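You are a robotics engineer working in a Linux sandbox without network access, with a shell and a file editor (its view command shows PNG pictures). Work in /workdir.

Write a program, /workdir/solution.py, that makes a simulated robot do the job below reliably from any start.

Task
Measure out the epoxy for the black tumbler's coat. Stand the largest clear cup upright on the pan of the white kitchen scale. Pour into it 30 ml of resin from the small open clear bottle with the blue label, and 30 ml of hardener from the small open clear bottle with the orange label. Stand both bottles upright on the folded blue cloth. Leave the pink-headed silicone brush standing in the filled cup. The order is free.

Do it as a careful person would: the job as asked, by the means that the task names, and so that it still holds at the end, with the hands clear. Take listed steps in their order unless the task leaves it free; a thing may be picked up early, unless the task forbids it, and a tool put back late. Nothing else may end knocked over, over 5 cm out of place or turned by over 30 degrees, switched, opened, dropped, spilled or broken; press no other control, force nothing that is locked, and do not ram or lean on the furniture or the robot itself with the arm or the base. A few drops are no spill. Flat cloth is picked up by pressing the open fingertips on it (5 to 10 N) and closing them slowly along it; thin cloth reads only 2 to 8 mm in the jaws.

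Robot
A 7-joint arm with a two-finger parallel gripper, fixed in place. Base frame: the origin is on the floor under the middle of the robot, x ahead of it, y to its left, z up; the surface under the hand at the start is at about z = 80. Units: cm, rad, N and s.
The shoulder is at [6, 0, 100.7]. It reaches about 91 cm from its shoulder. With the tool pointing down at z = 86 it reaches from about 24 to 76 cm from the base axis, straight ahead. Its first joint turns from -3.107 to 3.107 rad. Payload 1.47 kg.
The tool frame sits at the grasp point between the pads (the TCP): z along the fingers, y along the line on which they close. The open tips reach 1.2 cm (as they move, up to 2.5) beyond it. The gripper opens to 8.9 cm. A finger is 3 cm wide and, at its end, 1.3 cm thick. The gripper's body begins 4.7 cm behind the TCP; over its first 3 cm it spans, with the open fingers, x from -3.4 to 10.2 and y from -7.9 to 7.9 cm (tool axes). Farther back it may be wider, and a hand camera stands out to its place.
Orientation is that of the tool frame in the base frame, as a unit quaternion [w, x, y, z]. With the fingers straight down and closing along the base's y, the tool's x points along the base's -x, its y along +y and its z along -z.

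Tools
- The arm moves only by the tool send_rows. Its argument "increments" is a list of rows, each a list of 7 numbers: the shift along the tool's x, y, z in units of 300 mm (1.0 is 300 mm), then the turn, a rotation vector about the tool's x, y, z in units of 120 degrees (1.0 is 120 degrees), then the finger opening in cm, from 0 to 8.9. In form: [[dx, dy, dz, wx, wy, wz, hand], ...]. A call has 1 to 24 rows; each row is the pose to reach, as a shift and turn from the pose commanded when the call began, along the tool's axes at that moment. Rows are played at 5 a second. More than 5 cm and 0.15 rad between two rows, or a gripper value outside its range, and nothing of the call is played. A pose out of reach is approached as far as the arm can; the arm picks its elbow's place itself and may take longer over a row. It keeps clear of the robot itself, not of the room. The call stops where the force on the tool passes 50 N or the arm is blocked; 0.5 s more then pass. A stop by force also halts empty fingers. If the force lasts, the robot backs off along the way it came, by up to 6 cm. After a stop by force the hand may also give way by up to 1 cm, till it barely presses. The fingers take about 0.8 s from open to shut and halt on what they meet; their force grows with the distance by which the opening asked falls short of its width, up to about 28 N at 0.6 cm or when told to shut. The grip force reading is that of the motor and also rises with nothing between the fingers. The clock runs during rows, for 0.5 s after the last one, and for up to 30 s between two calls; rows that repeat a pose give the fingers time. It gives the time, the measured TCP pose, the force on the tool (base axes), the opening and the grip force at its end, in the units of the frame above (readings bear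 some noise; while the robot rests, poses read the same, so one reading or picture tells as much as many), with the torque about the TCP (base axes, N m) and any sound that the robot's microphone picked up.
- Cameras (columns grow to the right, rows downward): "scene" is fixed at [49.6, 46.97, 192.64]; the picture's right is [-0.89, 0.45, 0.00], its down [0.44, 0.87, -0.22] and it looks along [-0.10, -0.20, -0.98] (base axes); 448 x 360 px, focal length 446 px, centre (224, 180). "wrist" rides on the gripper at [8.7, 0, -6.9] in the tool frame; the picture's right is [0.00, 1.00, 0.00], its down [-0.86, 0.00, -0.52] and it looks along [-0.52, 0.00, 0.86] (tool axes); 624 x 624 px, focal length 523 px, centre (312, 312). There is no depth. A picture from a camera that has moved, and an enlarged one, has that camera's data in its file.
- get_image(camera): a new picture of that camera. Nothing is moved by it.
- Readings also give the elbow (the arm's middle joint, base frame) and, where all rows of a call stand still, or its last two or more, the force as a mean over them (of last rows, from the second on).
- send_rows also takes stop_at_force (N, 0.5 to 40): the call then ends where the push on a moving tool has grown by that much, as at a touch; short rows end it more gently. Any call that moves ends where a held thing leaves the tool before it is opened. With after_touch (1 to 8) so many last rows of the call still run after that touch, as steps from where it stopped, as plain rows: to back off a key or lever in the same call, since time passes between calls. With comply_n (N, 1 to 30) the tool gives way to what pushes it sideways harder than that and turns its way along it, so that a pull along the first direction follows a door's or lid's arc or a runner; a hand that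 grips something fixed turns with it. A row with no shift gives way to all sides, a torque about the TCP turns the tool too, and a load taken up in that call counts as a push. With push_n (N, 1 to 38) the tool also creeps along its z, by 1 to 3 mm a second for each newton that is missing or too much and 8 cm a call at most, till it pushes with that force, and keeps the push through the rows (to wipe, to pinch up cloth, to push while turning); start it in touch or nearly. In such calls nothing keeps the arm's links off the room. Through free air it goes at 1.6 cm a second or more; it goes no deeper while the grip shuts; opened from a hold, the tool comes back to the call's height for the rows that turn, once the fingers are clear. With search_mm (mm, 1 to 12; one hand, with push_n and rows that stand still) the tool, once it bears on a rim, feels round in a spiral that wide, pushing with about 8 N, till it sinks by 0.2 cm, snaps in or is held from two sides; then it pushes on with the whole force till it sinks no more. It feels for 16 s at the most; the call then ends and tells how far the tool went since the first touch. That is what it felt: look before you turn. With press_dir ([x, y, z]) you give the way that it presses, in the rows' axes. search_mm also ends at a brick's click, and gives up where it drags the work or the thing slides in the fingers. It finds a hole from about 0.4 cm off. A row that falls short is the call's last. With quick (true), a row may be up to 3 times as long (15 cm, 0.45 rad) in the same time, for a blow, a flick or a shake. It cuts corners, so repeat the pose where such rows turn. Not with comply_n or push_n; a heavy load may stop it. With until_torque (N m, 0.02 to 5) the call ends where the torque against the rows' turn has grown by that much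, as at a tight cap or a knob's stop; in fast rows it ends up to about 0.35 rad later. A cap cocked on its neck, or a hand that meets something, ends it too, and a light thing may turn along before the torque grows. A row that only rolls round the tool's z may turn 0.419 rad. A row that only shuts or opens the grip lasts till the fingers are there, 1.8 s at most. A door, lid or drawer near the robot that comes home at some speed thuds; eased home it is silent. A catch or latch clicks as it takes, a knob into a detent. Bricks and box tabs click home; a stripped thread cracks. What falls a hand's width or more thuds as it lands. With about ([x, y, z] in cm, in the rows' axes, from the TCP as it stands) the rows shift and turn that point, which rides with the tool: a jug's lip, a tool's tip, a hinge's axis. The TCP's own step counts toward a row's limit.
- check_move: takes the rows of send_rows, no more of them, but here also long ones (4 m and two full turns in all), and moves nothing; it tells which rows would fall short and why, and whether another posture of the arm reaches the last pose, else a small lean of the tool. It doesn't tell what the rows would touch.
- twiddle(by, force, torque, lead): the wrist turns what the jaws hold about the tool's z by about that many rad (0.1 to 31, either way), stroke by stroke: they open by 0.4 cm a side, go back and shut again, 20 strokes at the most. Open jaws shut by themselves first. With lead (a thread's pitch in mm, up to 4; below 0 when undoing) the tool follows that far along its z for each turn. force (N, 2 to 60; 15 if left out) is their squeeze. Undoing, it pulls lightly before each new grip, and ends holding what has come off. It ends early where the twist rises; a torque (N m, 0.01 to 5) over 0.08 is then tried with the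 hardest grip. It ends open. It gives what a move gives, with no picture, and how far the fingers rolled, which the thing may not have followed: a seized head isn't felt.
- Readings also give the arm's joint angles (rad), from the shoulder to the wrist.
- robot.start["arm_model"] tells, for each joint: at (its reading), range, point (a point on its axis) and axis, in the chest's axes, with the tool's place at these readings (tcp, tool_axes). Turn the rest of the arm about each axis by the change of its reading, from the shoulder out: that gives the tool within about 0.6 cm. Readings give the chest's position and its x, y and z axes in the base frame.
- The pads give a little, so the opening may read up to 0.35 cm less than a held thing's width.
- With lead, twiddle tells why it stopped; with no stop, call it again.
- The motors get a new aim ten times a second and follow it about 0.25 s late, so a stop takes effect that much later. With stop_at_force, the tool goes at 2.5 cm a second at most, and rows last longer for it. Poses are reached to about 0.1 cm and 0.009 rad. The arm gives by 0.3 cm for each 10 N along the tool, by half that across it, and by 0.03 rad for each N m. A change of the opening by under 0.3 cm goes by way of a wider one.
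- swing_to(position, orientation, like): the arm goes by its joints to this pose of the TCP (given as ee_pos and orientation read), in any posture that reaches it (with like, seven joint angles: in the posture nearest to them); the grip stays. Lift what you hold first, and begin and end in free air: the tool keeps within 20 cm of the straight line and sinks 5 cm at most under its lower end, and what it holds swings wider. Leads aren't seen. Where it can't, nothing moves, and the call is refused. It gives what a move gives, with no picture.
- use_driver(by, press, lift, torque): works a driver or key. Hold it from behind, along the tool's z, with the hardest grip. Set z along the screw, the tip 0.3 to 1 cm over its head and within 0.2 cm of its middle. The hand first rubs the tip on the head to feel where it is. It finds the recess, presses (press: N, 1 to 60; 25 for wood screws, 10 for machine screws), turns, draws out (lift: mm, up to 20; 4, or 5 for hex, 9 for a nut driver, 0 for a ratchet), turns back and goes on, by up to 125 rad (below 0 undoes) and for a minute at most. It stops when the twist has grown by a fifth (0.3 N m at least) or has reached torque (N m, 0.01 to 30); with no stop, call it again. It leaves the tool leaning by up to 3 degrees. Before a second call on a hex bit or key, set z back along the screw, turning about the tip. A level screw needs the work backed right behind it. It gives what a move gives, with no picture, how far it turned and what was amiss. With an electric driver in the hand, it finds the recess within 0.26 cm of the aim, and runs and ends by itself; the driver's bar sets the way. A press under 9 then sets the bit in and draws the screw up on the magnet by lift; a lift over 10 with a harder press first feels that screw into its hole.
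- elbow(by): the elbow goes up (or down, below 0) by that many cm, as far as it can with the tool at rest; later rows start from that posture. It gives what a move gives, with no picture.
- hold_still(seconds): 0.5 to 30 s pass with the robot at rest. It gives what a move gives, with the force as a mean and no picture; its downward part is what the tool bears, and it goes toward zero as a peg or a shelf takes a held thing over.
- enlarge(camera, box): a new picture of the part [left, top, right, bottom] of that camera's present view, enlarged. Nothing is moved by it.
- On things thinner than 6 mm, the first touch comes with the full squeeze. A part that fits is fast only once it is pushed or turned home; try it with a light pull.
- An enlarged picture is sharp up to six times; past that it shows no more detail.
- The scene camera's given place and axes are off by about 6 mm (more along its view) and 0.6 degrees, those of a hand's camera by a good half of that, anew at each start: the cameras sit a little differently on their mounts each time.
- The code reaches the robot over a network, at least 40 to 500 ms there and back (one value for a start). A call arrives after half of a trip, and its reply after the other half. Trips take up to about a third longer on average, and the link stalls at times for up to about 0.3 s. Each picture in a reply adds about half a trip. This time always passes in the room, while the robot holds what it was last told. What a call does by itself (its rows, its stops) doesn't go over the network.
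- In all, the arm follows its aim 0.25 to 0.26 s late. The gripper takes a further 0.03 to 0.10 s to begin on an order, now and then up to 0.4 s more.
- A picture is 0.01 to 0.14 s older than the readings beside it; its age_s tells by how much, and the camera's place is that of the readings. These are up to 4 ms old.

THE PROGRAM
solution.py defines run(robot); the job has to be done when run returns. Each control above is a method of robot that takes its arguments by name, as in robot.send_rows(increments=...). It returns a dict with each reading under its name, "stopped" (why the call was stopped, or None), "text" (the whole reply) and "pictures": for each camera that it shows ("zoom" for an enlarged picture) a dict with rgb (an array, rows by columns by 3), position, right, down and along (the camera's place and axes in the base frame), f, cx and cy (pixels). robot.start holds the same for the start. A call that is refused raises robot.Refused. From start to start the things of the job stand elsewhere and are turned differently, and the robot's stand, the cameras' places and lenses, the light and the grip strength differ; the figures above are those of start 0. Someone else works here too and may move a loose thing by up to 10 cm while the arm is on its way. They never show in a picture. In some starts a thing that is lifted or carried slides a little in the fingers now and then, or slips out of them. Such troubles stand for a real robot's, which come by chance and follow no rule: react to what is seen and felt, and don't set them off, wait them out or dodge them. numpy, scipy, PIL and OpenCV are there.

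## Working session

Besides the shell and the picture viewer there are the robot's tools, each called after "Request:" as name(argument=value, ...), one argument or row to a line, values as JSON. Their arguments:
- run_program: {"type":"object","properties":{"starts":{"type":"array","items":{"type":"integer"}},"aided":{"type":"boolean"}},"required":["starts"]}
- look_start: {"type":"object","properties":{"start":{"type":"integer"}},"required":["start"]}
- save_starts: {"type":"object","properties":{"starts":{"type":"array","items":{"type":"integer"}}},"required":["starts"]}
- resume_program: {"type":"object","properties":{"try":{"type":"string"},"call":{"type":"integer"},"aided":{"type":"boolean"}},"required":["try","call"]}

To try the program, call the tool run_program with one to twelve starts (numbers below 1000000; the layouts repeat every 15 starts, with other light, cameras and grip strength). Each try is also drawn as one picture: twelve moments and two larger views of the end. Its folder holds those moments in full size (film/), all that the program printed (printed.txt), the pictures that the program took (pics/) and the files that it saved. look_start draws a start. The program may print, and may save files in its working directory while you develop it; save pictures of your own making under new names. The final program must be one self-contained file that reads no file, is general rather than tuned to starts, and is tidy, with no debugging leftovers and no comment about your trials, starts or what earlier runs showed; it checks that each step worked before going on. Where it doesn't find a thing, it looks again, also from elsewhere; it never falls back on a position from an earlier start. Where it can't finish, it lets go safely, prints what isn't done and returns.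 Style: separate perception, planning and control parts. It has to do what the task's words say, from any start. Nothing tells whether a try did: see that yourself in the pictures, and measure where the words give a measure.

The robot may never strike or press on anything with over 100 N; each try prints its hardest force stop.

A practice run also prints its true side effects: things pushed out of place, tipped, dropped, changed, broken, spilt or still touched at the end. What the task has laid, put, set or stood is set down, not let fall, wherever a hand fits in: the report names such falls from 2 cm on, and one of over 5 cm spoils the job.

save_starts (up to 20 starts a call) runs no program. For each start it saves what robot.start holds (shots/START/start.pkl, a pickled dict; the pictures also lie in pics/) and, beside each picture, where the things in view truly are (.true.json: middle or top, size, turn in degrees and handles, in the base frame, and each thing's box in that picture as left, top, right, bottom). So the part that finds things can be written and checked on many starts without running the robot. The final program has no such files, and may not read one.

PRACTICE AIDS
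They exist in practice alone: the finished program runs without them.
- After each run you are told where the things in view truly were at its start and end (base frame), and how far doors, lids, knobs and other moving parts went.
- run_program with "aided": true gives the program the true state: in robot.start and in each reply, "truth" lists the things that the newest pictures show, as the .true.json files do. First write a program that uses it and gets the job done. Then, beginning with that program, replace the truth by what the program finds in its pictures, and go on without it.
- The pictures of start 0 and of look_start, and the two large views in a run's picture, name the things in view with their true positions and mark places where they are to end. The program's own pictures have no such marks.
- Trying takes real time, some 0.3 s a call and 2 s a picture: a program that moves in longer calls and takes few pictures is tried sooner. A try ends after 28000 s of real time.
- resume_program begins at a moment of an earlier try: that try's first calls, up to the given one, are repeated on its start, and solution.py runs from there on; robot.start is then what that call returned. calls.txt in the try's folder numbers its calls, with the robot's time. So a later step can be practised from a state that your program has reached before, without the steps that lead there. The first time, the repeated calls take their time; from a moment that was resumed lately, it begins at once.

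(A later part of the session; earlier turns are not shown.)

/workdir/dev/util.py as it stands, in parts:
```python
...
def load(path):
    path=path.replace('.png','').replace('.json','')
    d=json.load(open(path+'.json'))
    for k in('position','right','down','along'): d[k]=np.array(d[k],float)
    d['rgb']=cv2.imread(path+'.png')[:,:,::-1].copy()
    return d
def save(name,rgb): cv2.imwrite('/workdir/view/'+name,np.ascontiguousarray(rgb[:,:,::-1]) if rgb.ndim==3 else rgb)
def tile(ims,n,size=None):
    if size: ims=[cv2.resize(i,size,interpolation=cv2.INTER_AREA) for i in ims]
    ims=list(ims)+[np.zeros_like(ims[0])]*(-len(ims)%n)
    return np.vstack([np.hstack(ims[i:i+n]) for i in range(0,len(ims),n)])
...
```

View /workdir/view/a.png

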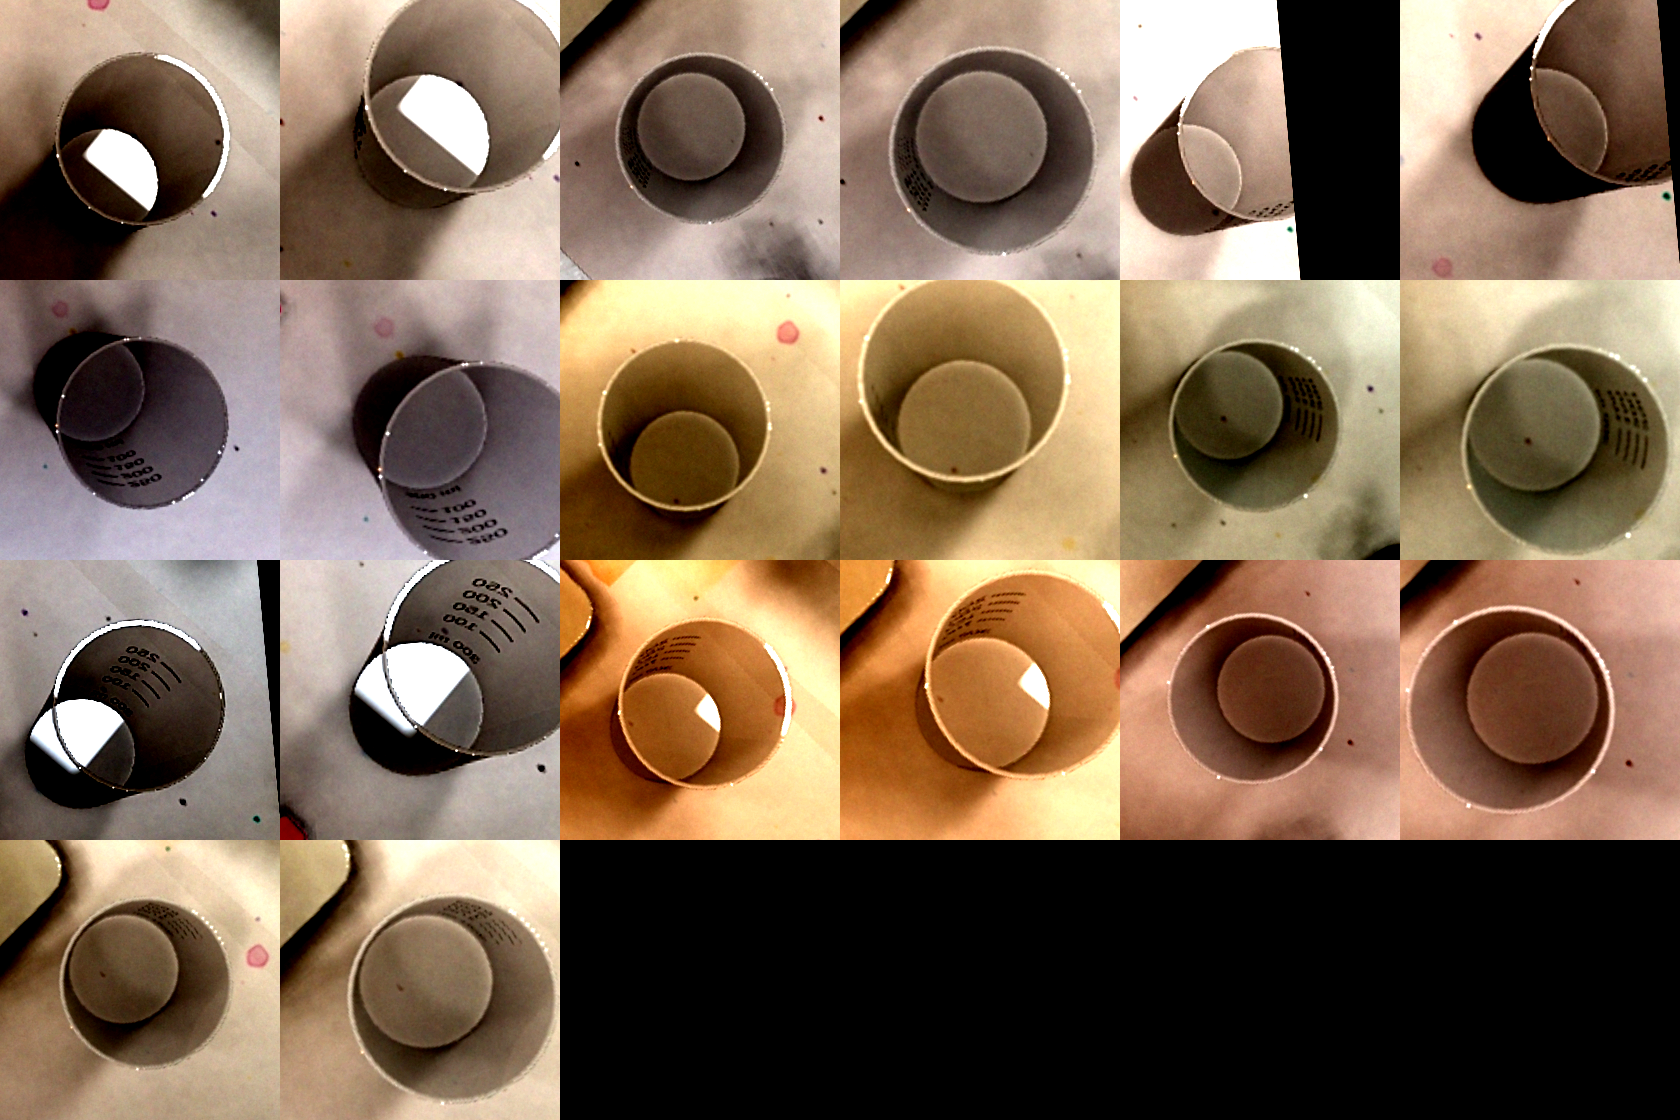

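```bash
cd /workdir; cat > dev/src/0_head.py <<'E'
"""Measure 30 ml each of resin and hardener into the large cup on the kitchen scale.

The file has four parts: perception (pictures to places and readings), planning (places to
poses and paths), control (poses to robot calls) and the job, which ties them together.
Lengths are in cm and angles in rad; places are in the base frame unless a name says otherwise.
"""
from collections import namedtuple
from itertools import product

import cv2
import numpy as np
from scipy.optimize import least_squares, minimize
from scipy.spatial.transform import Rotation

# Sizes of the things. Heights are counted from the surface that a thing stands on.
TABLE_Z = 80.0
PAN_Z = TABLE_Z + 1.8
CLOTH_Z = TABLE_Z + 2.0
CupShape = namedtuple('CupShape', 'height rim floor')
LARGE_CUP = CupShape(9.0, 4.13, 3.25)
SMALL_CUP = CupShape(6.6, 3.02, 2.35)
CUP_FLOOR = 0.4
BOTTLE_HEIGHT, BOTTLE_RADIUS, SHOULDER_HEIGHT, LIP_RADIUS = 13.8, 2.6, 11.2, 1.17
RING_HEIGHT, RING_INNER, RING_OUTER = 12.2, 1.12, 1.45
BRUSH_LENGTH, BRUSH_AXIS, HEAD_LENGTH, HEAD_WIDTH = 15.5, 0.5, 3.6, 1.9
CLOTH_SIDE = 16.4
DISPLAY_SIZE, BUTTON_RADIUS, BUTTON_OFFSET, PAN_OFFSET = (6.0, 2.4), 0.9, 5.5, 10.5

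UP = np.array([0.0, 0.0, 1.0])
deg = np.radians

Pose = namedtuple('Pose', 'p R')


def level(angle):
    """The horizontal unit vector with this heading."""
    return np.array([np.cos(angle), np.sin(angle), 0.0])


def heading_of(vector):
    return float(np.arctan2(vector[1], vector[0]))


def at_height(place, z):
    return np.array([place[0], place[1], z], float)


def apart(a, b):
    """The horizontal distance between two places."""
    return float(np.hypot(a[0] - b[0], a[1] - b[1]))


def turn(vector):
    return Rotation.from_rotvec(vector).as_matrix()


def turn_between(a, b):
    """The rotation vector, in the axes of a, that takes the orientation a to b."""
    return Rotation.from_matrix(a.T @ b).as_rotvec()
E
cat > dev/src/1_perception.py <<'E'


# ======================================================================================
# Perception
# ======================================================================================

Sighting = namedtuple('Sighting', 'place heading score')


class View:
    """A picture with its camera. Its layers are log ratios, which hardly depend on the light."""

    def __init__(self, picture):
        self.eye = np.array(picture['position'], float)
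        self.axes = np.array([picture[k] for k in ('right', 'down', 'along')], float)
        self.focal = float(picture['f'])
        self.centre = np.array([picture['cx'], picture['cy']], float) - 0.5
        log = np.log(np.asarray(picture['rgb'], np.float32) + 8)
        light = log.mean(2)
        red, green, blue = np.moveaxis(log - np.median(log[light >= np.percentile(light, 60)], 0), 2, 0)
        self.grey = (red + green + blue) / 3
        self.colours = {'blue': blue - red,
                        'orange': 1.6 * np.minimum(red - green, green - blue + 0.1),
                        'pink': np.minimum(red - green, 2.5 * (blue - green)),
                        'green': green - (red + blue) / 2}
        self.lit = cv2.erode((self.grey > -0.75).astype(np.float32), np.ones((7, 7)))

    def project(self, points):
        local = (np.asarray(points, float) - self.eye) @ self.axes.T
        return self.centre + self.focal * local[..., :2] / np.maximum(local[..., 2:], 1e-3)

    def on_plane(self, pixel, z):
        ray = np.append((np.asarray(pixel, float) - self.centre) / self.focal, 1) @ self.axes
        return self.eye + ray * (z - self.eye[2]) / min(ray[2], -1e-3)

    def sample(self, layer, points, outside=np.nan):
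        """The layer's values where a two-dimensional array of points is seen."""
        pixels = np.clip(self.project(points), -9, 9999).astype(np.float32)
        return cv2.remap(layer, pixels[..., 0], pixels[..., 1], cv2.INTER_LINEAR, borderValue=float(outside))

    def aim(self, z):
        """The point of the plane z that the picture's middle shows."""
        return self.on_plane(self.centre, z)


def flat_grid(centre, half, resolution, heading=np.pi / 2):
    """Points of a level patch as seen from above, with the heading pointing to its top."""
    xs, ys = (np.arange(-round(h * resolution), round(h * resolution) + 1) / resolution
              for h in np.broadcast_to(half, 2))
    return centre + xs[None, :, None] * level(heading - np.pi / 2) - ys[:, None, None] * level(heading)


def polar_grid(centre, radii, count=48):
    angles = np.arange(count) * 2 * np.pi / count
    return centre + np.stack([np.cos(angles), np.sin(angles), 0 * angles], 1)[:, None] * radii[None, :, None]


def ring_kernel(inner, outer, resolution, reach):
    x, y = flat_grid(np.zeros(3), reach, resolution)[..., :2].transpose(2, 0, 1)
    radius = np.hypot(x, y)
    kernel = np.clip(np.minimum(radius - inner if inner else 9, outer - radius) * resolution + 0.5, 0, 1)
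    return (kernel / kernel.sum()).astype(np.float32), np.arctan2(y, x)


def peaks(score, least, spacing, count=6):
    """The (row, column) of the highest local maxima."""
    size = 2 * int(spacing) + 1
    rows, columns = np.nonzero((score >= cv2.dilate(score, np.ones((size, size)))) & (score > least))
    order = np.argsort(-score[rows, columns])[:count]
    return list(zip(rows[order], columns[order]))


def fit_circle(points, guess):
    """Centre, radius and the distances of the points from the circle; strays have little say."""
    def misses(x):
        return np.hypot(*(points[:, :2] - x[:2]).T) - x[2]
    fit = least_squares(misses, [guess[0], guess[1], np.median(misses([guess[0], guess[1], 0]))],
                        loss='cauchy', f_scale=0.04)
    return at_height(fit.x, guess[2]), fit.x[2], np.abs(fit.fun)


def blobs(mask, grid, resolution):
    """The points of each connected patch of a mask, with its area."""
    count, labels, stats, _ = cv2.connectedComponentsWithStats(mask.astype(np.uint8))
    return [(grid[labels == k], stats[k, cv2.CC_STAT_AREA] / resolution ** 2)
            for k in range(1, count) if stats[k, cv2.CC_STAT_AREA] > 2 * resolution ** 2]


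def bounding_box(points):
    """Middle, length, width and heading of the length of the smallest rectangle round level points."""
    middle, (a, b), angle = cv2.minAreaRect(points[:, :2].astype(np.float32))
    return at_height(middle, points[0, 2]), max(a, b), min(a, b), deg(angle) + (np.pi / 2 if b > a else 0)


def find_bottles(view, colour, floor, around, half):
    """Upright bottles, found by the neck ring that has their label's colour."""
    resolution, layer = 8, view.colours[colour]
    grid = flat_grid(at_height(around, floor + RING_HEIGHT), half, resolution)
    patch = np.clip(view.sample(layer, grid, 0), 0, 0.9)
    band, inside, outside = (cv2.filter2D(patch, -1, ring_kernel(a, b, resolution, 2.2)[0])
                             for a, b in ((RING_INNER, RING_OUTER), (0, 0.9), (1.7, 2.1)))
    found = []
    for peak in peaks(band - (inside + outside) / 2, 0.1, resolution):
        centre, radii = grid[peak], np.arange(0.75, 1.9, 0.025)
        for _ in range(2):
            rays = polar_grid(centre, radii)
            profile = np.nan_to_num(view.sample(layer, rays))
            rise = profile - np.maximum(profile[:, :4].mean(1), profile[:, -4:].mean(1))[:, None]
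            seen = (rise.max(1) > 0.15) & (profile.max(1) > 0.35)
            if seen.mean() < 0.45:
                break
            weight = np.maximum(rise - 0.4 * rise.max(1, keepdims=True), 0)[seen][..., None]
            centre, radius, misses = fit_circle((rays[seen] * weight).sum(1) / weight.sum(1), centre)
        else:
            share = np.sum(misses < 0.08) / len(seen)
            if share > 0.42 and abs(radius - (RING_INNER + RING_OUTER) / 2) < 0.13:
                found.append(Sighting(at_height(centre, floor), 0.0, share))
    return found


def circle_score(view, grid, radius, resolution):
    """For each grid point, the share of a circle round it along which the picture has an edge."""
    patch = cv2.GaussianBlur(view.sample(view.grey, grid, 0), (0, 0), 0.8)
    valid = cv2.erode(view.sample(view.lit, grid, 0), np.ones((5, 5)))
    gx, gy = (cv2.Sobel(patch, -1, *order) / 8 for order in ((1, 0), (0, 1)))
    weight = valid / (gx * gx + gy * gy + 0.005 ** 2)
    kernel, angle = ring_kernel(radius - 0.17, radius + 0.17, resolution, radius + 0.4)
    return (cv2.filter2D((gx * gx - gy * gy) * weight, -1, kernel * np.cos(2 * angle).astype(np.float32))
            - cv2.filter2D(2 * gx * gy * weight, -1, kernel * np.sin(2 * angle).astype(np.float32)))


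def find_cups(view, shape, floor, around, half):
    """Upright clear cups of one size, found by the circles of their rim and their floor."""
    resolution = 8
    grid = flat_grid(at_height(around, floor + shape.height), half, resolution)
    rim = circle_score(view, grid, shape.rim, resolution)
    base = circle_score(view, grid - UP * (shape.height - CUP_FLOOR), shape.floor, resolution)
    score = 0.7 * rim + 0.3 * cv2.dilate(base, np.ones((3, 3)))
    found = []
    for peak in peaks(np.where(rim > 0.15, score, 0).astype(np.float32), 0.17, 2 * resolution):
        radii = shape.rim + np.arange(-0.4, 0.4, 0.02)
        rays = polar_grid(grid[peak], radii, 72)
        profile = cv2.blur(np.nan_to_num(view.sample(view.grey, rays)), (3, 1))
        edge = np.abs(profile[:, 6:-6] - (profile[:, :-12] + profile[:, 12:]) / 2)
        points = rays[np.arange(len(rays)), 6 + edge.argmax(1)][edge.max(1) > 0.01]
        if len(points) > len(rays) / 3:
            centre, radius, misses = fit_circle(points, grid[peak])
            if abs(radius - shape.rim) < 0.2 and np.sum(misses < 0.12) > 0.4 * len(rays):
                found.append(Sighting(at_height(centre, floor), 0.0, float(score[peak])))
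    return found


def find_cloths(view, around, half):
    """The folded blue cloth; the score is the share of it that is in sight."""
    resolution = 4
    grid = flat_grid(at_height(around, CLOTH_Z), half, resolution)
    mask = (view.sample(view.colours['blue'], grid, 0) > 0.6).astype(np.uint8)
    found = []
    for points, area in blobs(cv2.morphologyEx(mask, cv2.MORPH_OPEN, np.ones((5, 5))), grid, resolution):
        middle, length, width, heading = bounding_box(points)
        if area > 80 and length < CLOTH_SIDE + 4:
            found.append(Sighting(middle, heading, min(1.0, length * width / CLOTH_SIDE ** 2)))
    return found


def find_brushes(view, floor, around, half):
    """The lying brush: the place of its tip, and the heading from the handle to the tip."""
    resolution = 10
    grid = flat_grid(at_height(around, floor + BRUSH_AXIS + 0.2), half, resolution)
    found = []
    for points, area in blobs(view.sample(view.colours['pink'], grid, 0) > 0.3, grid, resolution):
        middle, length, width, axis = bounding_box(points)
        if abs(length - HEAD_LENGTH) > 0.8 or not 0.9 < width < HEAD_WIDTH + 0.6 or area < 0.7 * length * width:
            continue
        trials = []
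        for heading in np.add.outer([axis, axis + np.pi], deg(np.arange(-9, 9.1, 0.5))).ravel():
            strip = flat_grid(at_height(middle, floor + BRUSH_AXIS) - 7.5 * level(heading), (1, 5), 10, heading)
            across = np.nan_to_num(view.sample(view.grey, strip))
            ridge = across[:, 8:13].mean(1) - (across[:, 3:6].min(1) + across[:, 15:18].min(1)) / 2
            trials.append((float(np.clip(ridge, -0.3, 0.3).mean()), heading))
        score, heading = max(trials)
        if score > 0.06:
            found.append(Sighting(at_height(middle + level(heading) * HEAD_LENGTH / 2, floor), heading, score))
    return found


def panel_match(view, display, heading):
    """How well the scale's green display and dark button fit this place and heading."""
    def mean(layer, offset, half):
        spots = flat_grid(display + level(heading - np.pi / 2) * offset, half, 8, heading)
        return np.nan_to_num(view.sample(layer, spots)).mean()
    half = np.array(DISPLAY_SIZE) / 2
    share = np.prod(half) / np.prod(half + 0.5)
    green = (mean(view.colours['green'], 0, half) - mean(view.colours['green'], 0, half + 0.5)) / (1 - share)
    dark = mean(view.grey, BUTTON_OFFSET, 1.3) - mean(view.grey, BUTTON_OFFSET, 0.7)
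    return green, dark


def find_scales(view, around, half):
    """The scale: the middle of its pan, and the heading from the display to the pan."""
    resolution = 6
    grid = flat_grid(at_height(around, PAN_Z), half, resolution)
    patch = np.clip(view.sample(view.grey, grid, -1), -1, 0.3)
    disc, halo = (cv2.filter2D(patch, -1, ring_kernel(a, b, resolution, 1.7)[0]) for a, b in ((0, 0.85), (1.1, 1.5)))
    found = []
    for peak in peaks(halo - disc, 0.3, resolution, 10):
        rays = polar_grid(grid[peak], np.arange(0.6, 1.3, 0.02))
        slope = np.diff(cv2.blur(np.nan_to_num(view.sample(view.grey, rays)), (5, 1)), axis=1)
        button, radius, misses = fit_circle(rays[np.arange(len(rays)), slope.argmax(1)], grid[peak])
        if abs(radius - BUTTON_RADIUS) > 0.15 or np.mean(misses < 0.1) < 0.7:
            continue

        def greenness(heading):
            return panel_match(view, button - BUTTON_OFFSET * level(heading - np.pi / 2), heading)[0]
        heading = max(deg(np.arange(0, 360, 5)), key=greenness)
        heading = max(heading + deg(np.arange(-4, 4.1, 0.5)), key=greenness)
        if greenness(heading) > 0.04:
            display = button - BUTTON_OFFSET * level(heading - np.pi / 2)
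            found.append(Sighting(display + PAN_OFFSET * level(heading), heading, greenness(heading)))
    return found
E
cat > dev/tp.py <<'E'
import sys,time; sys.path.insert(0,'/workdir/dev')
from util import *
exec(open('/workdir/dev/src/0_head.py').read()+open('/workdir/dev/src/1_perception.py').read())
np.set_printoptions(precision=2,suppress=True,linewidth=170)
def things(s):
    t={}
    for f in glob.glob(f'/workdir/shots/{s%15}/pics/*.true.json'):
        for x in json.load(open(f))['things']: t.setdefault(x['name'],x)
    return t
if __name__=='__main__':
  which=sys.argv[1].split(',')
  for s in (1,3,4,5,6,7,8,11,12,13):
    T=things(s); out={k:[] for k in which}; t0=time.time()
    for n,f in enumerate(sorted(glob.glob(f'runs/010_start{s}/pics/*_wrist.png'))):
        v=View(load(f)); a=v.aim(85); 
        for k in which:
            if k=='cup': r=find_cups(v,LARGE_CUP,80,a,30); c=T['large mixing cup']['centre']
            if k=='small': r=find_cups(v,SMALL_CUP,80,a,30); c=T.get('mixing cup',{'centre':[0,0,0]})['centre']
            if k=='blue': r=find_bottles(v,'blue',80,a,30); c=T['fast resin bottle']['centre']
            if k=='orange': r=find_bottles(v,'orange',80,a,30); c=T['fast hardener bottle']['centre']
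            if k=='cloth': r=find_cloths(v,a,35); c=T['folded cleaning cloth']['centre']
            if k=='brush': r=find_brushes(v,80,a,35); b=T['silicone brush']; c=np.array(b['centre'])+7.75*level(deg(b['yaw']+90))
            if k=='scale': r=find_scales(v,a,35); c=T['kitchen scale pan']['top']
            for x in r: out[k].append(f"{n}:{x.place[0]-c[0]:+.2f},{x.place[1]-c[1]:+.2f}"+(f" h{np.degrees(x.heading)%360:.1f}" if x.heading else '')+f" s{x.score:.2f}")
    for k in which: print(s,k,' | '.join(out[k]))
  print(time.time()-t0)
E
python3 dev/tp.py cup; python3 dev/tp.py small; python3 dev/tp.py blue,orange; python3 dev/tp.py cloth,brush,scale
```

```text
1 cup 0:-44.52,+18.53 s0.28 | 1:-47.46,+55.44 s0.22 | 2:-40.73,+18.40 s0.25 | 3:+0.21,-0.16 s0.71 | 3:-15.27,-4.20 s0.32 | 4:+0.08,+0.02 s0.78
3 cup 0:-0.60,+0.23 s0.71 | 0:-21.35,+12.19 s0.41 | 1:-38.20,+17.95 s0.19 | 2:-14.77,+27.69 s0.31 | 3:+0.05,+0.10 s0.93 | 4:+0.07,-0.12 s0.65 | 4:+10.44,-34.69 s0.18
4 cup 0:-33.06,-12.43 s0.24 | 1:-50.64,+32.52 s0.33 | 1:-70.19,+31.63 s0.26 | 2:-43.72,+21.87 s0.42 | 3:+0.11,+0.04 s0.46 | 4:+0.27,+0.28 s0.52
5 cup 0:-0.11,+0.07 s0.62 | 0:-43.58,-1.95 s0.24 | 0:-12.35,-23.35 s0.22 | 1:-51.14,+75.69 s0.27 | 4:+0.17,-0.21 s0.77 | 5:-17.19,+2.21 s0.22
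6 cup 0:+1.17,+0.39 s0.48 | 0:+19.90,-12.40 s0.22 | 2:-23.23,+38.61 s0.37 | 2:-26.62,+11.59 s0.27 | 3:-0.55,-0.72 s0.83 | 4:-0.80,-0.22 s0.86
7 cup 3:-0.24,-0.26 s0.87
8 cup 0:-42.88,+2.29 s0.25 | 0:-61.07,+20.79 s0.20 | 1:-58.55,+35.34 s0.24 | 1:-65.20,+30.87 s0.22 | 1:-53.65,+17.33 s0.20 | 2:-33.84,+35.86 s0.29 | 3:-0.09,-0.50 s0.57 | 3:-30.04,+11.40 s0.36 | 4:-0.03,-0.42 s0.77
11 cup 0:-2.73,-40.73 s0.24 | 1:-43.83,+22.78 s0.19 | 2:-25.94,+4.38 s0.41 | 3:+0.20,-0.17 s0.83 | 3:-17.29,-4.15 s0.33
12 cup 0:+0.14,-0.13 s0.74 | 1:-28.05,+17.53 s0.32 | 2:-0.57,+0.12 s0.32 | 3:-0.37,+0.06 s0.89 | 3:+2.66,-13.22 s0.31 | 3:+11.26,+16.25 s0.29 | 4:+3.19,-13.51 s0.33 | 4:-0.25,-0.04 s0.32 | 4:+0.63,-20.58 s0.18 | 5:+3.29,-14.13 s0.23 | 5:+0.43,-15.37 s0.20 | 5:-0.39,-21.03 s0.17
13 cup 0:+0.05,+0.34 s0.76 | 0:-23.61,+20.39 s0.34 | 1:-35.74,+47.31 s0.26 | 3:+0.30,-0.14 s0.90 | 3:+7.17,+11.76 s0.29 | 4:+0.11,-0.09 s0.72 | 5:-0.76,-24.06 s0.23 | 5:-3.80,-28.46 s0.19
1.470839500427246
1 small 0:-0.14,-0.10 s0.49 | 0:-14.14,-22.96 s0.40 | 1:-5.22,+6.80 s0.63 | 1:-14.79,-20.41 s0.26 | 1:-33.41,-13.68 s0.24 | 1:-18.71,+12.27 s0.21 | 2:+0.00,+0.07 s0.79 | 2:-5.32,+6.80 s0.74 | 2:-13.97,-23.50 s0.45 | 3:+26.03,-41.34 s0.44 | 3:+14.55,-47.48 s0.32 | 3:+27.21,-18.31 s0.26 | 4:+27.01,-44.17 s0.57 | 4:+14.25,-46.37 s0.38
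3 small 0:+33.48,+36.62 s0.41 | 0:+50.32,+25.26 s0.35 | 0:+39.41,+53.30 s0.31 | 1:+36.78,+73.05 s0.47 | 1:+42.05,+66.34 s0.45 | 1:+36.76,+52.28 s0.36 | 1:+16.86,+43.57 s0.21 | 1:+7.77,+52.69 s0.21 | 2:+42.12,+66.29 s0.79 | 2:+36.83,+72.89 s0.47 | 2:+39.36,+52.29 s0.33 | 2:+52.86,+26.95 s0.32 | 3:+55.09,+24.62 s0.62 | 3:+44.85,+28.03 s0.35 | 4:+56.01,+21.29 s0.52 | 4:+60.40,+12.10 s0.30 | 4:+60.22,+6.51 s0.27 | 4:+38.15,-1.67 s0.20 | 5:+60.99,+11.76 s0.36 | 5:+59.06,+1.82 s0.18
4 small 0:+71.88,+15.94 s0.50 | 0:+54.60,+23.96 s0.31 | 0:+61.04,+26.48 s0.30 | 1:+41.95,+66.14 s0.48 | 1:+36.64,+72.91 s0.46 | 1:+30.23,+47.31 s0.45 | 1:+16.56,+43.39 s0.22 | 2:+41.92,+66.41 s0.76 | 2:+29.76,+48.22 s0.52 | 2:+36.56,+73.16 s0.44 | 2:+35.23,+37.65 s0.39 | 3:+76.55,+18.21 s0.44 | 3:+58.80,+25.93 s0.42 | 3:+44.44,+28.14 s0.37 | 4:+77.59,+15.25 s0.56 | 4:+58.52,+27.16 s0.27
5 small 0:+66.40,-6.76 s0.49 | 0:+52.29,+5.47 s0.39 | 0:+64.45,-27.23 s0.24 | 1:+33.50,+62.18 s0.73 | 1:+38.81,+55.47 s0.61 | 1:+27.31,+39.88 s0.29 | 1:+24.78,+71.11 s0.26 | 1:+20.44,+67.99 s0.25 | 2:+38.87,+55.38 s0.81 | 2:+33.62,+62.04 s0.76 | 2:+27.17,+39.13 s0.46 | 4:+72.00,-4.37 s0.51 | 5:+71.21,-5.19 s0.32
6 small 0:+56.26,+12.99 s0.52 | 0:+78.76,+9.28 s0.31 | 0:+62.52,+17.75 s0.28 | 1:+33.42,+61.37 s0.79 | 1:+38.81,+54.62 s0.63 | 1:+22.56,+32.90 s0.44 | 1:+20.14,+67.21 s0.28 | 2:+38.20,+54.71 s0.84 | 2:+32.88,+61.42 s0.74 | 2:+21.26,+34.37 s0.39 | 3:+58.75,+16.76 s0.53 | 4:+59.50,+14.29 s0.58
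7 small 0:+39.35,+62.78 s0.69 | 0:+33.95,+69.57 s0.58 | 0:+21.96,+42.09 s0.47 | 0:+53.30,+24.72 s0.41 | 1:+38.65,+62.22 s0.77 | 1:+33.32,+68.95 s0.69 | 1:+21.89,+42.89 s0.42 | 2:+38.58,+62.19 s0.80 | 2:+33.32,+68.91 s0.75 | 2:+21.08,+42.39 s0.52 | 3:+58.86,+22.10 s0.58 | 3:+50.99,+35.47 s0.32 | 4:+59.80,+19.44 s0.57 | 4:+70.92,+11.04 s0.55
8 small 0:+42.70,+22.21 s0.32 | 0:+16.62,+49.64 s0.21 | 1:+37.09,+72.54 s0.44 | 1:+42.36,+65.79 s0.40 | 1:+39.63,+66.94 s0.30 | 1:+17.11,+51.53 s0.24 | 1:+38.34,+54.94 s0.22 | 2:+42.31,+65.78 s0.70 | 2:+37.05,+72.46 s0.40 | 2:+35.55,+37.54 s0.39 | 2:+43.03,+52.35 s0.30 | 3:+72.66,+18.53 s0.48 | 3:+45.16,+27.93 s0.29 | 3:+50.06,+19.81 s0.26 | 3:+48.14,+45.20 s0.24 | 4:+73.61,+15.61 s0.50 | 4:+50.46,+18.67 s0.23 | 5:+58.40,+11.37 s0.22
11 small 0:+57.96,+29.77 s0.57 | 0:+53.45,+17.16 s0.33 | 0:+59.02,+20.15 s0.29 | 0:+63.61,+34.64 s0.27 | 1:+36.99,+72.91 s0.48 | 1:+42.30,+66.18 s0.46 | 1:+24.19,+43.46 s0.39 | 1:+18.86,+54.99 s0.24 | 2:+42.29,+66.07 s0.78 | 2:+37.00,+72.82 s0.48 | 2:+23.36,+43.72 s0.46 | 3:+61.60,+32.40 s0.56 | 3:+44.83,+27.69 s0.36 | 4:+58.50,+19.94 s0.43 | 4:+62.60,+29.66 s0.30 | 4:+37.78,-1.73 s0.21 | 5:+57.78,+3.61 s0.19 | 5:+61.40,-0.20 s0.18
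12 small 0:+13.14,-35.80 s0.41 | 1:-0.41,-0.24 s0.80 | 1:-5.68,+6.41 s0.76 | 1:-12.73,-20.98 s0.34 | 2:-0.30,-0.16 s0.80 | 2:-5.58,+6.51 s0.53 | 2:+14.63,-35.53 s0.33 | 3:+17.15,-38.11 s0.66 | 3:+18.86,-52.13 s0.34 | 3:+31.70,-22.52 s0.29 | 4:+17.70,-40.63 s0.34 | 4:+19.07,-52.80 s0.32 | 4:+24.86,-54.79 s0.29 | 4:+17.02,-37.40 s0.28 | 5:+17.92,-52.11 s0.34 | 5:+17.09,-58.95 s0.26 | 5:+12.42,-62.30 s0.18
13 small 0:+38.50,+55.99 s0.56 | 0:+53.31,+24.69 s0.53 | 0:+34.38,+44.67 s0.43 | 1:+33.72,+62.36 s0.72 | 1:+39.05,+55.62 s0.62 | 1:+35.64,+46.15 s0.43 | 1:+20.42,+68.04 s0.24 | 1:+24.84,+71.38 s0.23 | 2:+38.89,+55.55 s0.82 | 2:+33.55,+62.29 s0.74 | 2:+36.12,+46.06 s0.47 | 2:+43.53,+38.06 s0.35 | 3:+57.92,+23.71 s0.65 | 3:+38.49,+44.32 s0.34 | 3:+41.87,+18.24 s0.34 | 4:+58.74,+20.76 s0.56 | 4:+51.23,+3.79 s0.37 | 4:+42.08,+15.52 s0.21 | 5:+56.30,-3.60 s0.24 | 5:+52.77,+2.40 s0.19
2.095280408859253
1 blue 0:-0.03,-0.22 s1.00 | 2:-0.05,-0.11 s1.00
1 orange 3:+0.01,-0.05 s1.00 | 4:-0.00,+0.03 s1.00
3 blue 0:-0.37,+0.05 s0.98 | 2:+0.02,+0.12 s1.00
3 orange 0:-0.74,+0.47 s0.60 | 3:+0.04,+0.20 s1.00 | 4:+0.09,-0.05 s1.00 | 5:+0.07,-0.04 s1.00
4 blue 1:-0.12,-0.11 s1.00 | 2:-0.34,+0.11 s1.00
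4 orange 0:+0.04,-0.16 s1.00 | 3:-0.03,+0.16 s0.90 | 4:-0.01,+0.55 s0.46
5 blue 2:+0.33,+0.02 s1.00
5 orange 0:+0.01,+0.09 s0.58 | 3:+0.24,-0.03 s0.56 | 4:+0.27,-0.15 s1.00
6 blue 1:+0.17,-1.11 s1.00 | 2:-0.38,-0.89 s1.00
6 orange 0:+1.89,+0.59 s0.69 | 4:-0.77,-0.22 s0.88
7 blue 0:+0.48,-0.07 s1.00 | 1:+0.04,-0.41 s1.00 | 2:-0.07,-0.33 s1.00
7 orange 4:-0.21,-0.06 s0.81
8 blue 2:+0.19,-0.27 s1.00
8 orange 0:-0.07,+0.06 s0.73 | 3:-0.08,-0.23 s1.00
11 blue 1:+0.22,+0.05 s1.00 | 2:+0.16,-0.05 s1.00
11 orange 0:-0.09,+0.30 s1.00 | 3:+0.15,-0.11 s1.00 | 4:+0.13,-0.08 s0.92
12 blue 1:-0.27,-0.04 s1.00 | 2:-0.22,-0.01 s0.71
12 orange 3:-0.31,+0.23 s0.56 | 4:-0.24,+0.22 s1.00 | 5:-0.24,-0.05 s1.00
13 blue 0:-0.05,+0.43 s1.00 | 1:+0.50,+0.02 s0.46 | 2:+0.30,-0.04 s1.00
13 orange 0:+0.05,+0.33 s0.96 | 4:+0.14,-0.19 s1.00
1.927525281906128
1 cloth 1:+0.03,-0.04 h111.8 s0.93 | 2:+0.49,-0.34 h112.1 s0.94
1 brush 4:+0.05,-0.13 h46.0 s0.29 | 5:-0.08,-0.09 h45.0 s0.28
1 scale 0:+0.10,-0.16 h45.0 s0.06 | 3:+0.13,+0.00 h45.0 s0.06
3 cloth 1:-0.01,+0.12 h99.2 s0.93 | 2:+0.51,-0.23 h99.2 s0.93
3 brush 3:-0.03,+0.25 h46.5 s0.17 | 4:+0.09,+0.00 h46.0 s0.30 | 5:+0.05,+0.03 h45.0 s0.29
3 scale 0:-0.31,+0.25 h45.0 s0.06 | 2:+0.13,+0.27 h45.0 s0.06 | 3:+0.23,+0.18 h45.0 s0.05
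4 cloth 1:-0.26,-0.20 h51.1 s0.95 | 2:+2.01,-2.03 h55.0 s0.68
4 brush 0:-0.06,-0.36 h47.0 s0.30 | 3:-0.15,+0.09 h46.5 s0.30 | 4:+0.01,+0.32 h46.0 s0.30 | 5:-0.00,+0.19 h45.0 s0.29
4 scale 0:-0.11,-0.07 h45.5 s0.06 | 2:-0.13,-0.15 h45.0 s0.06 | 3:-0.27,+0.25 h45.0 s0.05
5 cloth 1:+0.36,-0.08 h135.0 s0.91 | 2:+1.57,-0.47 h136.0 s0.83
5 brush 0:-0.03,+0.28 h46.5 s0.30 | 4:+0.14,-0.19 h45.5 s0.28 | 5:+0.18,-0.09 h45.0 s0.28
5 scale 2:+0.46,-0.15 h44.5 s0.06 | 3:+0.44,-0.13 h44.5 s0.06
6 cloth 1:+0.20,-0.91 h47.7 s0.93 | 2:+1.72,-1.69 h49.4 s0.74
6 brush 0:+1.30,+0.47 h47.0 s0.30 | 4:-0.81,-0.32 h45.5 s0.28 | 5:-0.54,-0.57 h45.5 s0.28
6 scale 3:-0.69,-0.74 h45.0 s0.06
7 cloth 0:+0.01,-0.26 h43.8 s0.93 | 1:-0.09,-0.40 h45.0 s0.92 | 2:+1.76,-1.83 h45.0 s0.70
7 brush 3:-0.38,-0.29 h46.5 s0.29 | 4:-0.33,-0.07 h45.5 s0.29 | 5:-0.15,-0.32 h45.5 s0.28
7 scale 0:+0.81,-0.18 h45.0 s0.06 | 2:+0.03,-0.54 h44.5 s0.06 | 3:-0.30,-0.09 h45.0 s0.06
8 cloth 0:+1.18,-3.10 h23.6 s0.57 | 1:+0.22,-0.43 h24.4 s0.94 | 2:+0.76,-0.49 h23.7 s0.93
8 brush 3:-0.18,-0.39 h46.0 s0.30 | 4:-0.09,-0.27 h45.5 s0.30 | 5:-0.03,-0.22 h45.5 s0.29
8 scale 0:+0.33,+0.12 h45.0 s0.05 | 2:+0.24,-0.33 h44.5 s0.06 | 3:+0.21,-0.21 h44.5 s0.06
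11 cloth 1:+0.16,-0.12 h122.9 s0.93 | 2:+0.88,-0.96 h32.8 s0.87
11 brush 0:-0.10,+0.33 h46.5 s0.30 | 3:+0.01,-0.07 h46.5 s0.29 | 4:+0.08,-0.08 h46.0 s0.30 | 5:+0.22,+0.01 h45.0 s0.28
11 scale 2:+0.38,-0.11 h44.5 s0.06 | 3:+0.17,-0.06 h45.0 s0.05
12 cloth 1:-0.20,-0.28 h29.1 s0.92
12 brush 3:-0.63,+0.38 h54.0 s0.19 | 4:-0.33,+0.23 h45.0 s0.28 | 5:-0.37,-0.03 h45.0 s0.28
12 scale 0:+0.33,-0.06 h45.0 s0.06 | 2:-0.26,+0.09 h45.0 s0.06 | 3:-0.30,+0.16 h45.0 s0.05
13 cloth 1:+0.40,+0.21 h133.8 s0.93 | 2:+1.00,-0.13 h135.0 s0.93
13 brush 4:+0.19,-0.18 h45.5 s0.29 | 5:+0.25,-0.12 h45.0 s0.28
13 scale 0:+0.10,+0.42 h45.0 s0.06 | 2:+0.49,-0.03 h45.0 s0.06 | 3:+0.31,-0.07 h45.0 s0.06
2.7400059700012207
```

```bash
cd /workdir; ls runs/005_start0/pics runs/009_start0/pics | tr '\n' ' '; python3 - <<'E'
import sys; sys.path.insert(0,'/workdir/dev')
from util import *
fs=sorted(glob.glob('/workdir/runs/005_start0/pics/*_wrist.png'))
ims=[load(f)['rgb'] for f in fs[1:9]]+[load('/workdir/runs/009_start0/pics/%s_wrist'%n)['rgb'] for n in (145,166)]+[load('/workdir/runs/008_start0/pics/124_wrist')['rgb'],load('/workdir/runs/009_start0/pics/136_wrist')['rgb']]
save('a.png',tile(ims,4,(480,480)))
print(fs)
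E
```

```text
runs/005_start0/pics: 000_scene.json 000_scene.png 000_wrist.json 000_wrist.png 003_wrist.json 003_wrist.png 007_wrist.json 007_wrist.png 010_wrist.json 010_wrist.png 018_wrist.json 018_wrist.png 024_wrist.json 024_wrist.png 027_wrist.json 027_wrist.png 029_wrist.json 029_wrist.png 032_wrist.json 032_wrist.png 036_wrist.json 036_wrist.png 038_wrist.json 038_wrist.png 041_wrist.json 041_wrist.png 043_wrist.json 043_wrist.png 046_wrist.json 046_wrist.png 048_wrist.json 048_wrist.png 051_wrist.json 051_wrist.png 053_wrist.json 053_wrist.png 056_wrist.json 056_wrist.png 060_wrist.json 060_wrist.png 061_scene.json 061_scene.png  runs/009_start0/pics: 125_wrist.json 125_wrist.png 130_wrist.json 130_wrist.png 131_zoom.json 131_zoom.png 136_wrist.json 136_wrist.png 145_wrist.json 145_wrist.png 147_wrist.json 147_wrist.png 150_wrist.json 150_wrist.png 152_wrist.json 152_wrist.png 154_wrist.json 154_wrist.png 157_wrist.json 157_wrist.png 159_wrist.json 159_wrist.png 161_wrist.json 161_wrist.png 164_wrist.json 164_wrist.png 166_wrist.json 166_wrist.png 175_wrist.json 175_wrist.png 181_wrist.json 181_wrist.png 182_zoom.json 182_zoom.png ['/workdir/runs/005_start0/pics/000_wrist.png', '/workdir/runs/005_start0/pics/003_wrist.png', '/workdir/runs/005_start0/pics/007_wrist.png', '/workdir/runs/005_start0/pics/010_wrist.png', '/workdir/runs/005_start0/pics/018_wrist.png', '/workdir/runs/005_start0/pics/024_wrist.png', '/workdir/runs/005_start0/pics/027_wrist.png', '/workdir/runs/005_start0/pics/029_wrist.png', '/workdir/runs/005_start0/pics/032_wrist.png', '/workdir/runs/005_start0/pics/036_wrist.png', '/workdir/runs/005_start0/pics/038_wrist.png', '/workdir/runs/005_start0/pics/041_wrist.png', '/workdir/runs/005_start0/pics/043_wrist.png', '/workdir/runs/005_start0/pics/046_wrist.png',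 '/workdir/runs/005_start0/pics/048_wrist.png', '/workdir/runs/005_start0/pics/051_wrist.png', '/workdir/runs/005_start0/pics/053_wrist.png', '/workdir/runs/005_start0/pics/056_wrist.png', '/workdir/runs/005_start0/pics/060_wrist.png']
```

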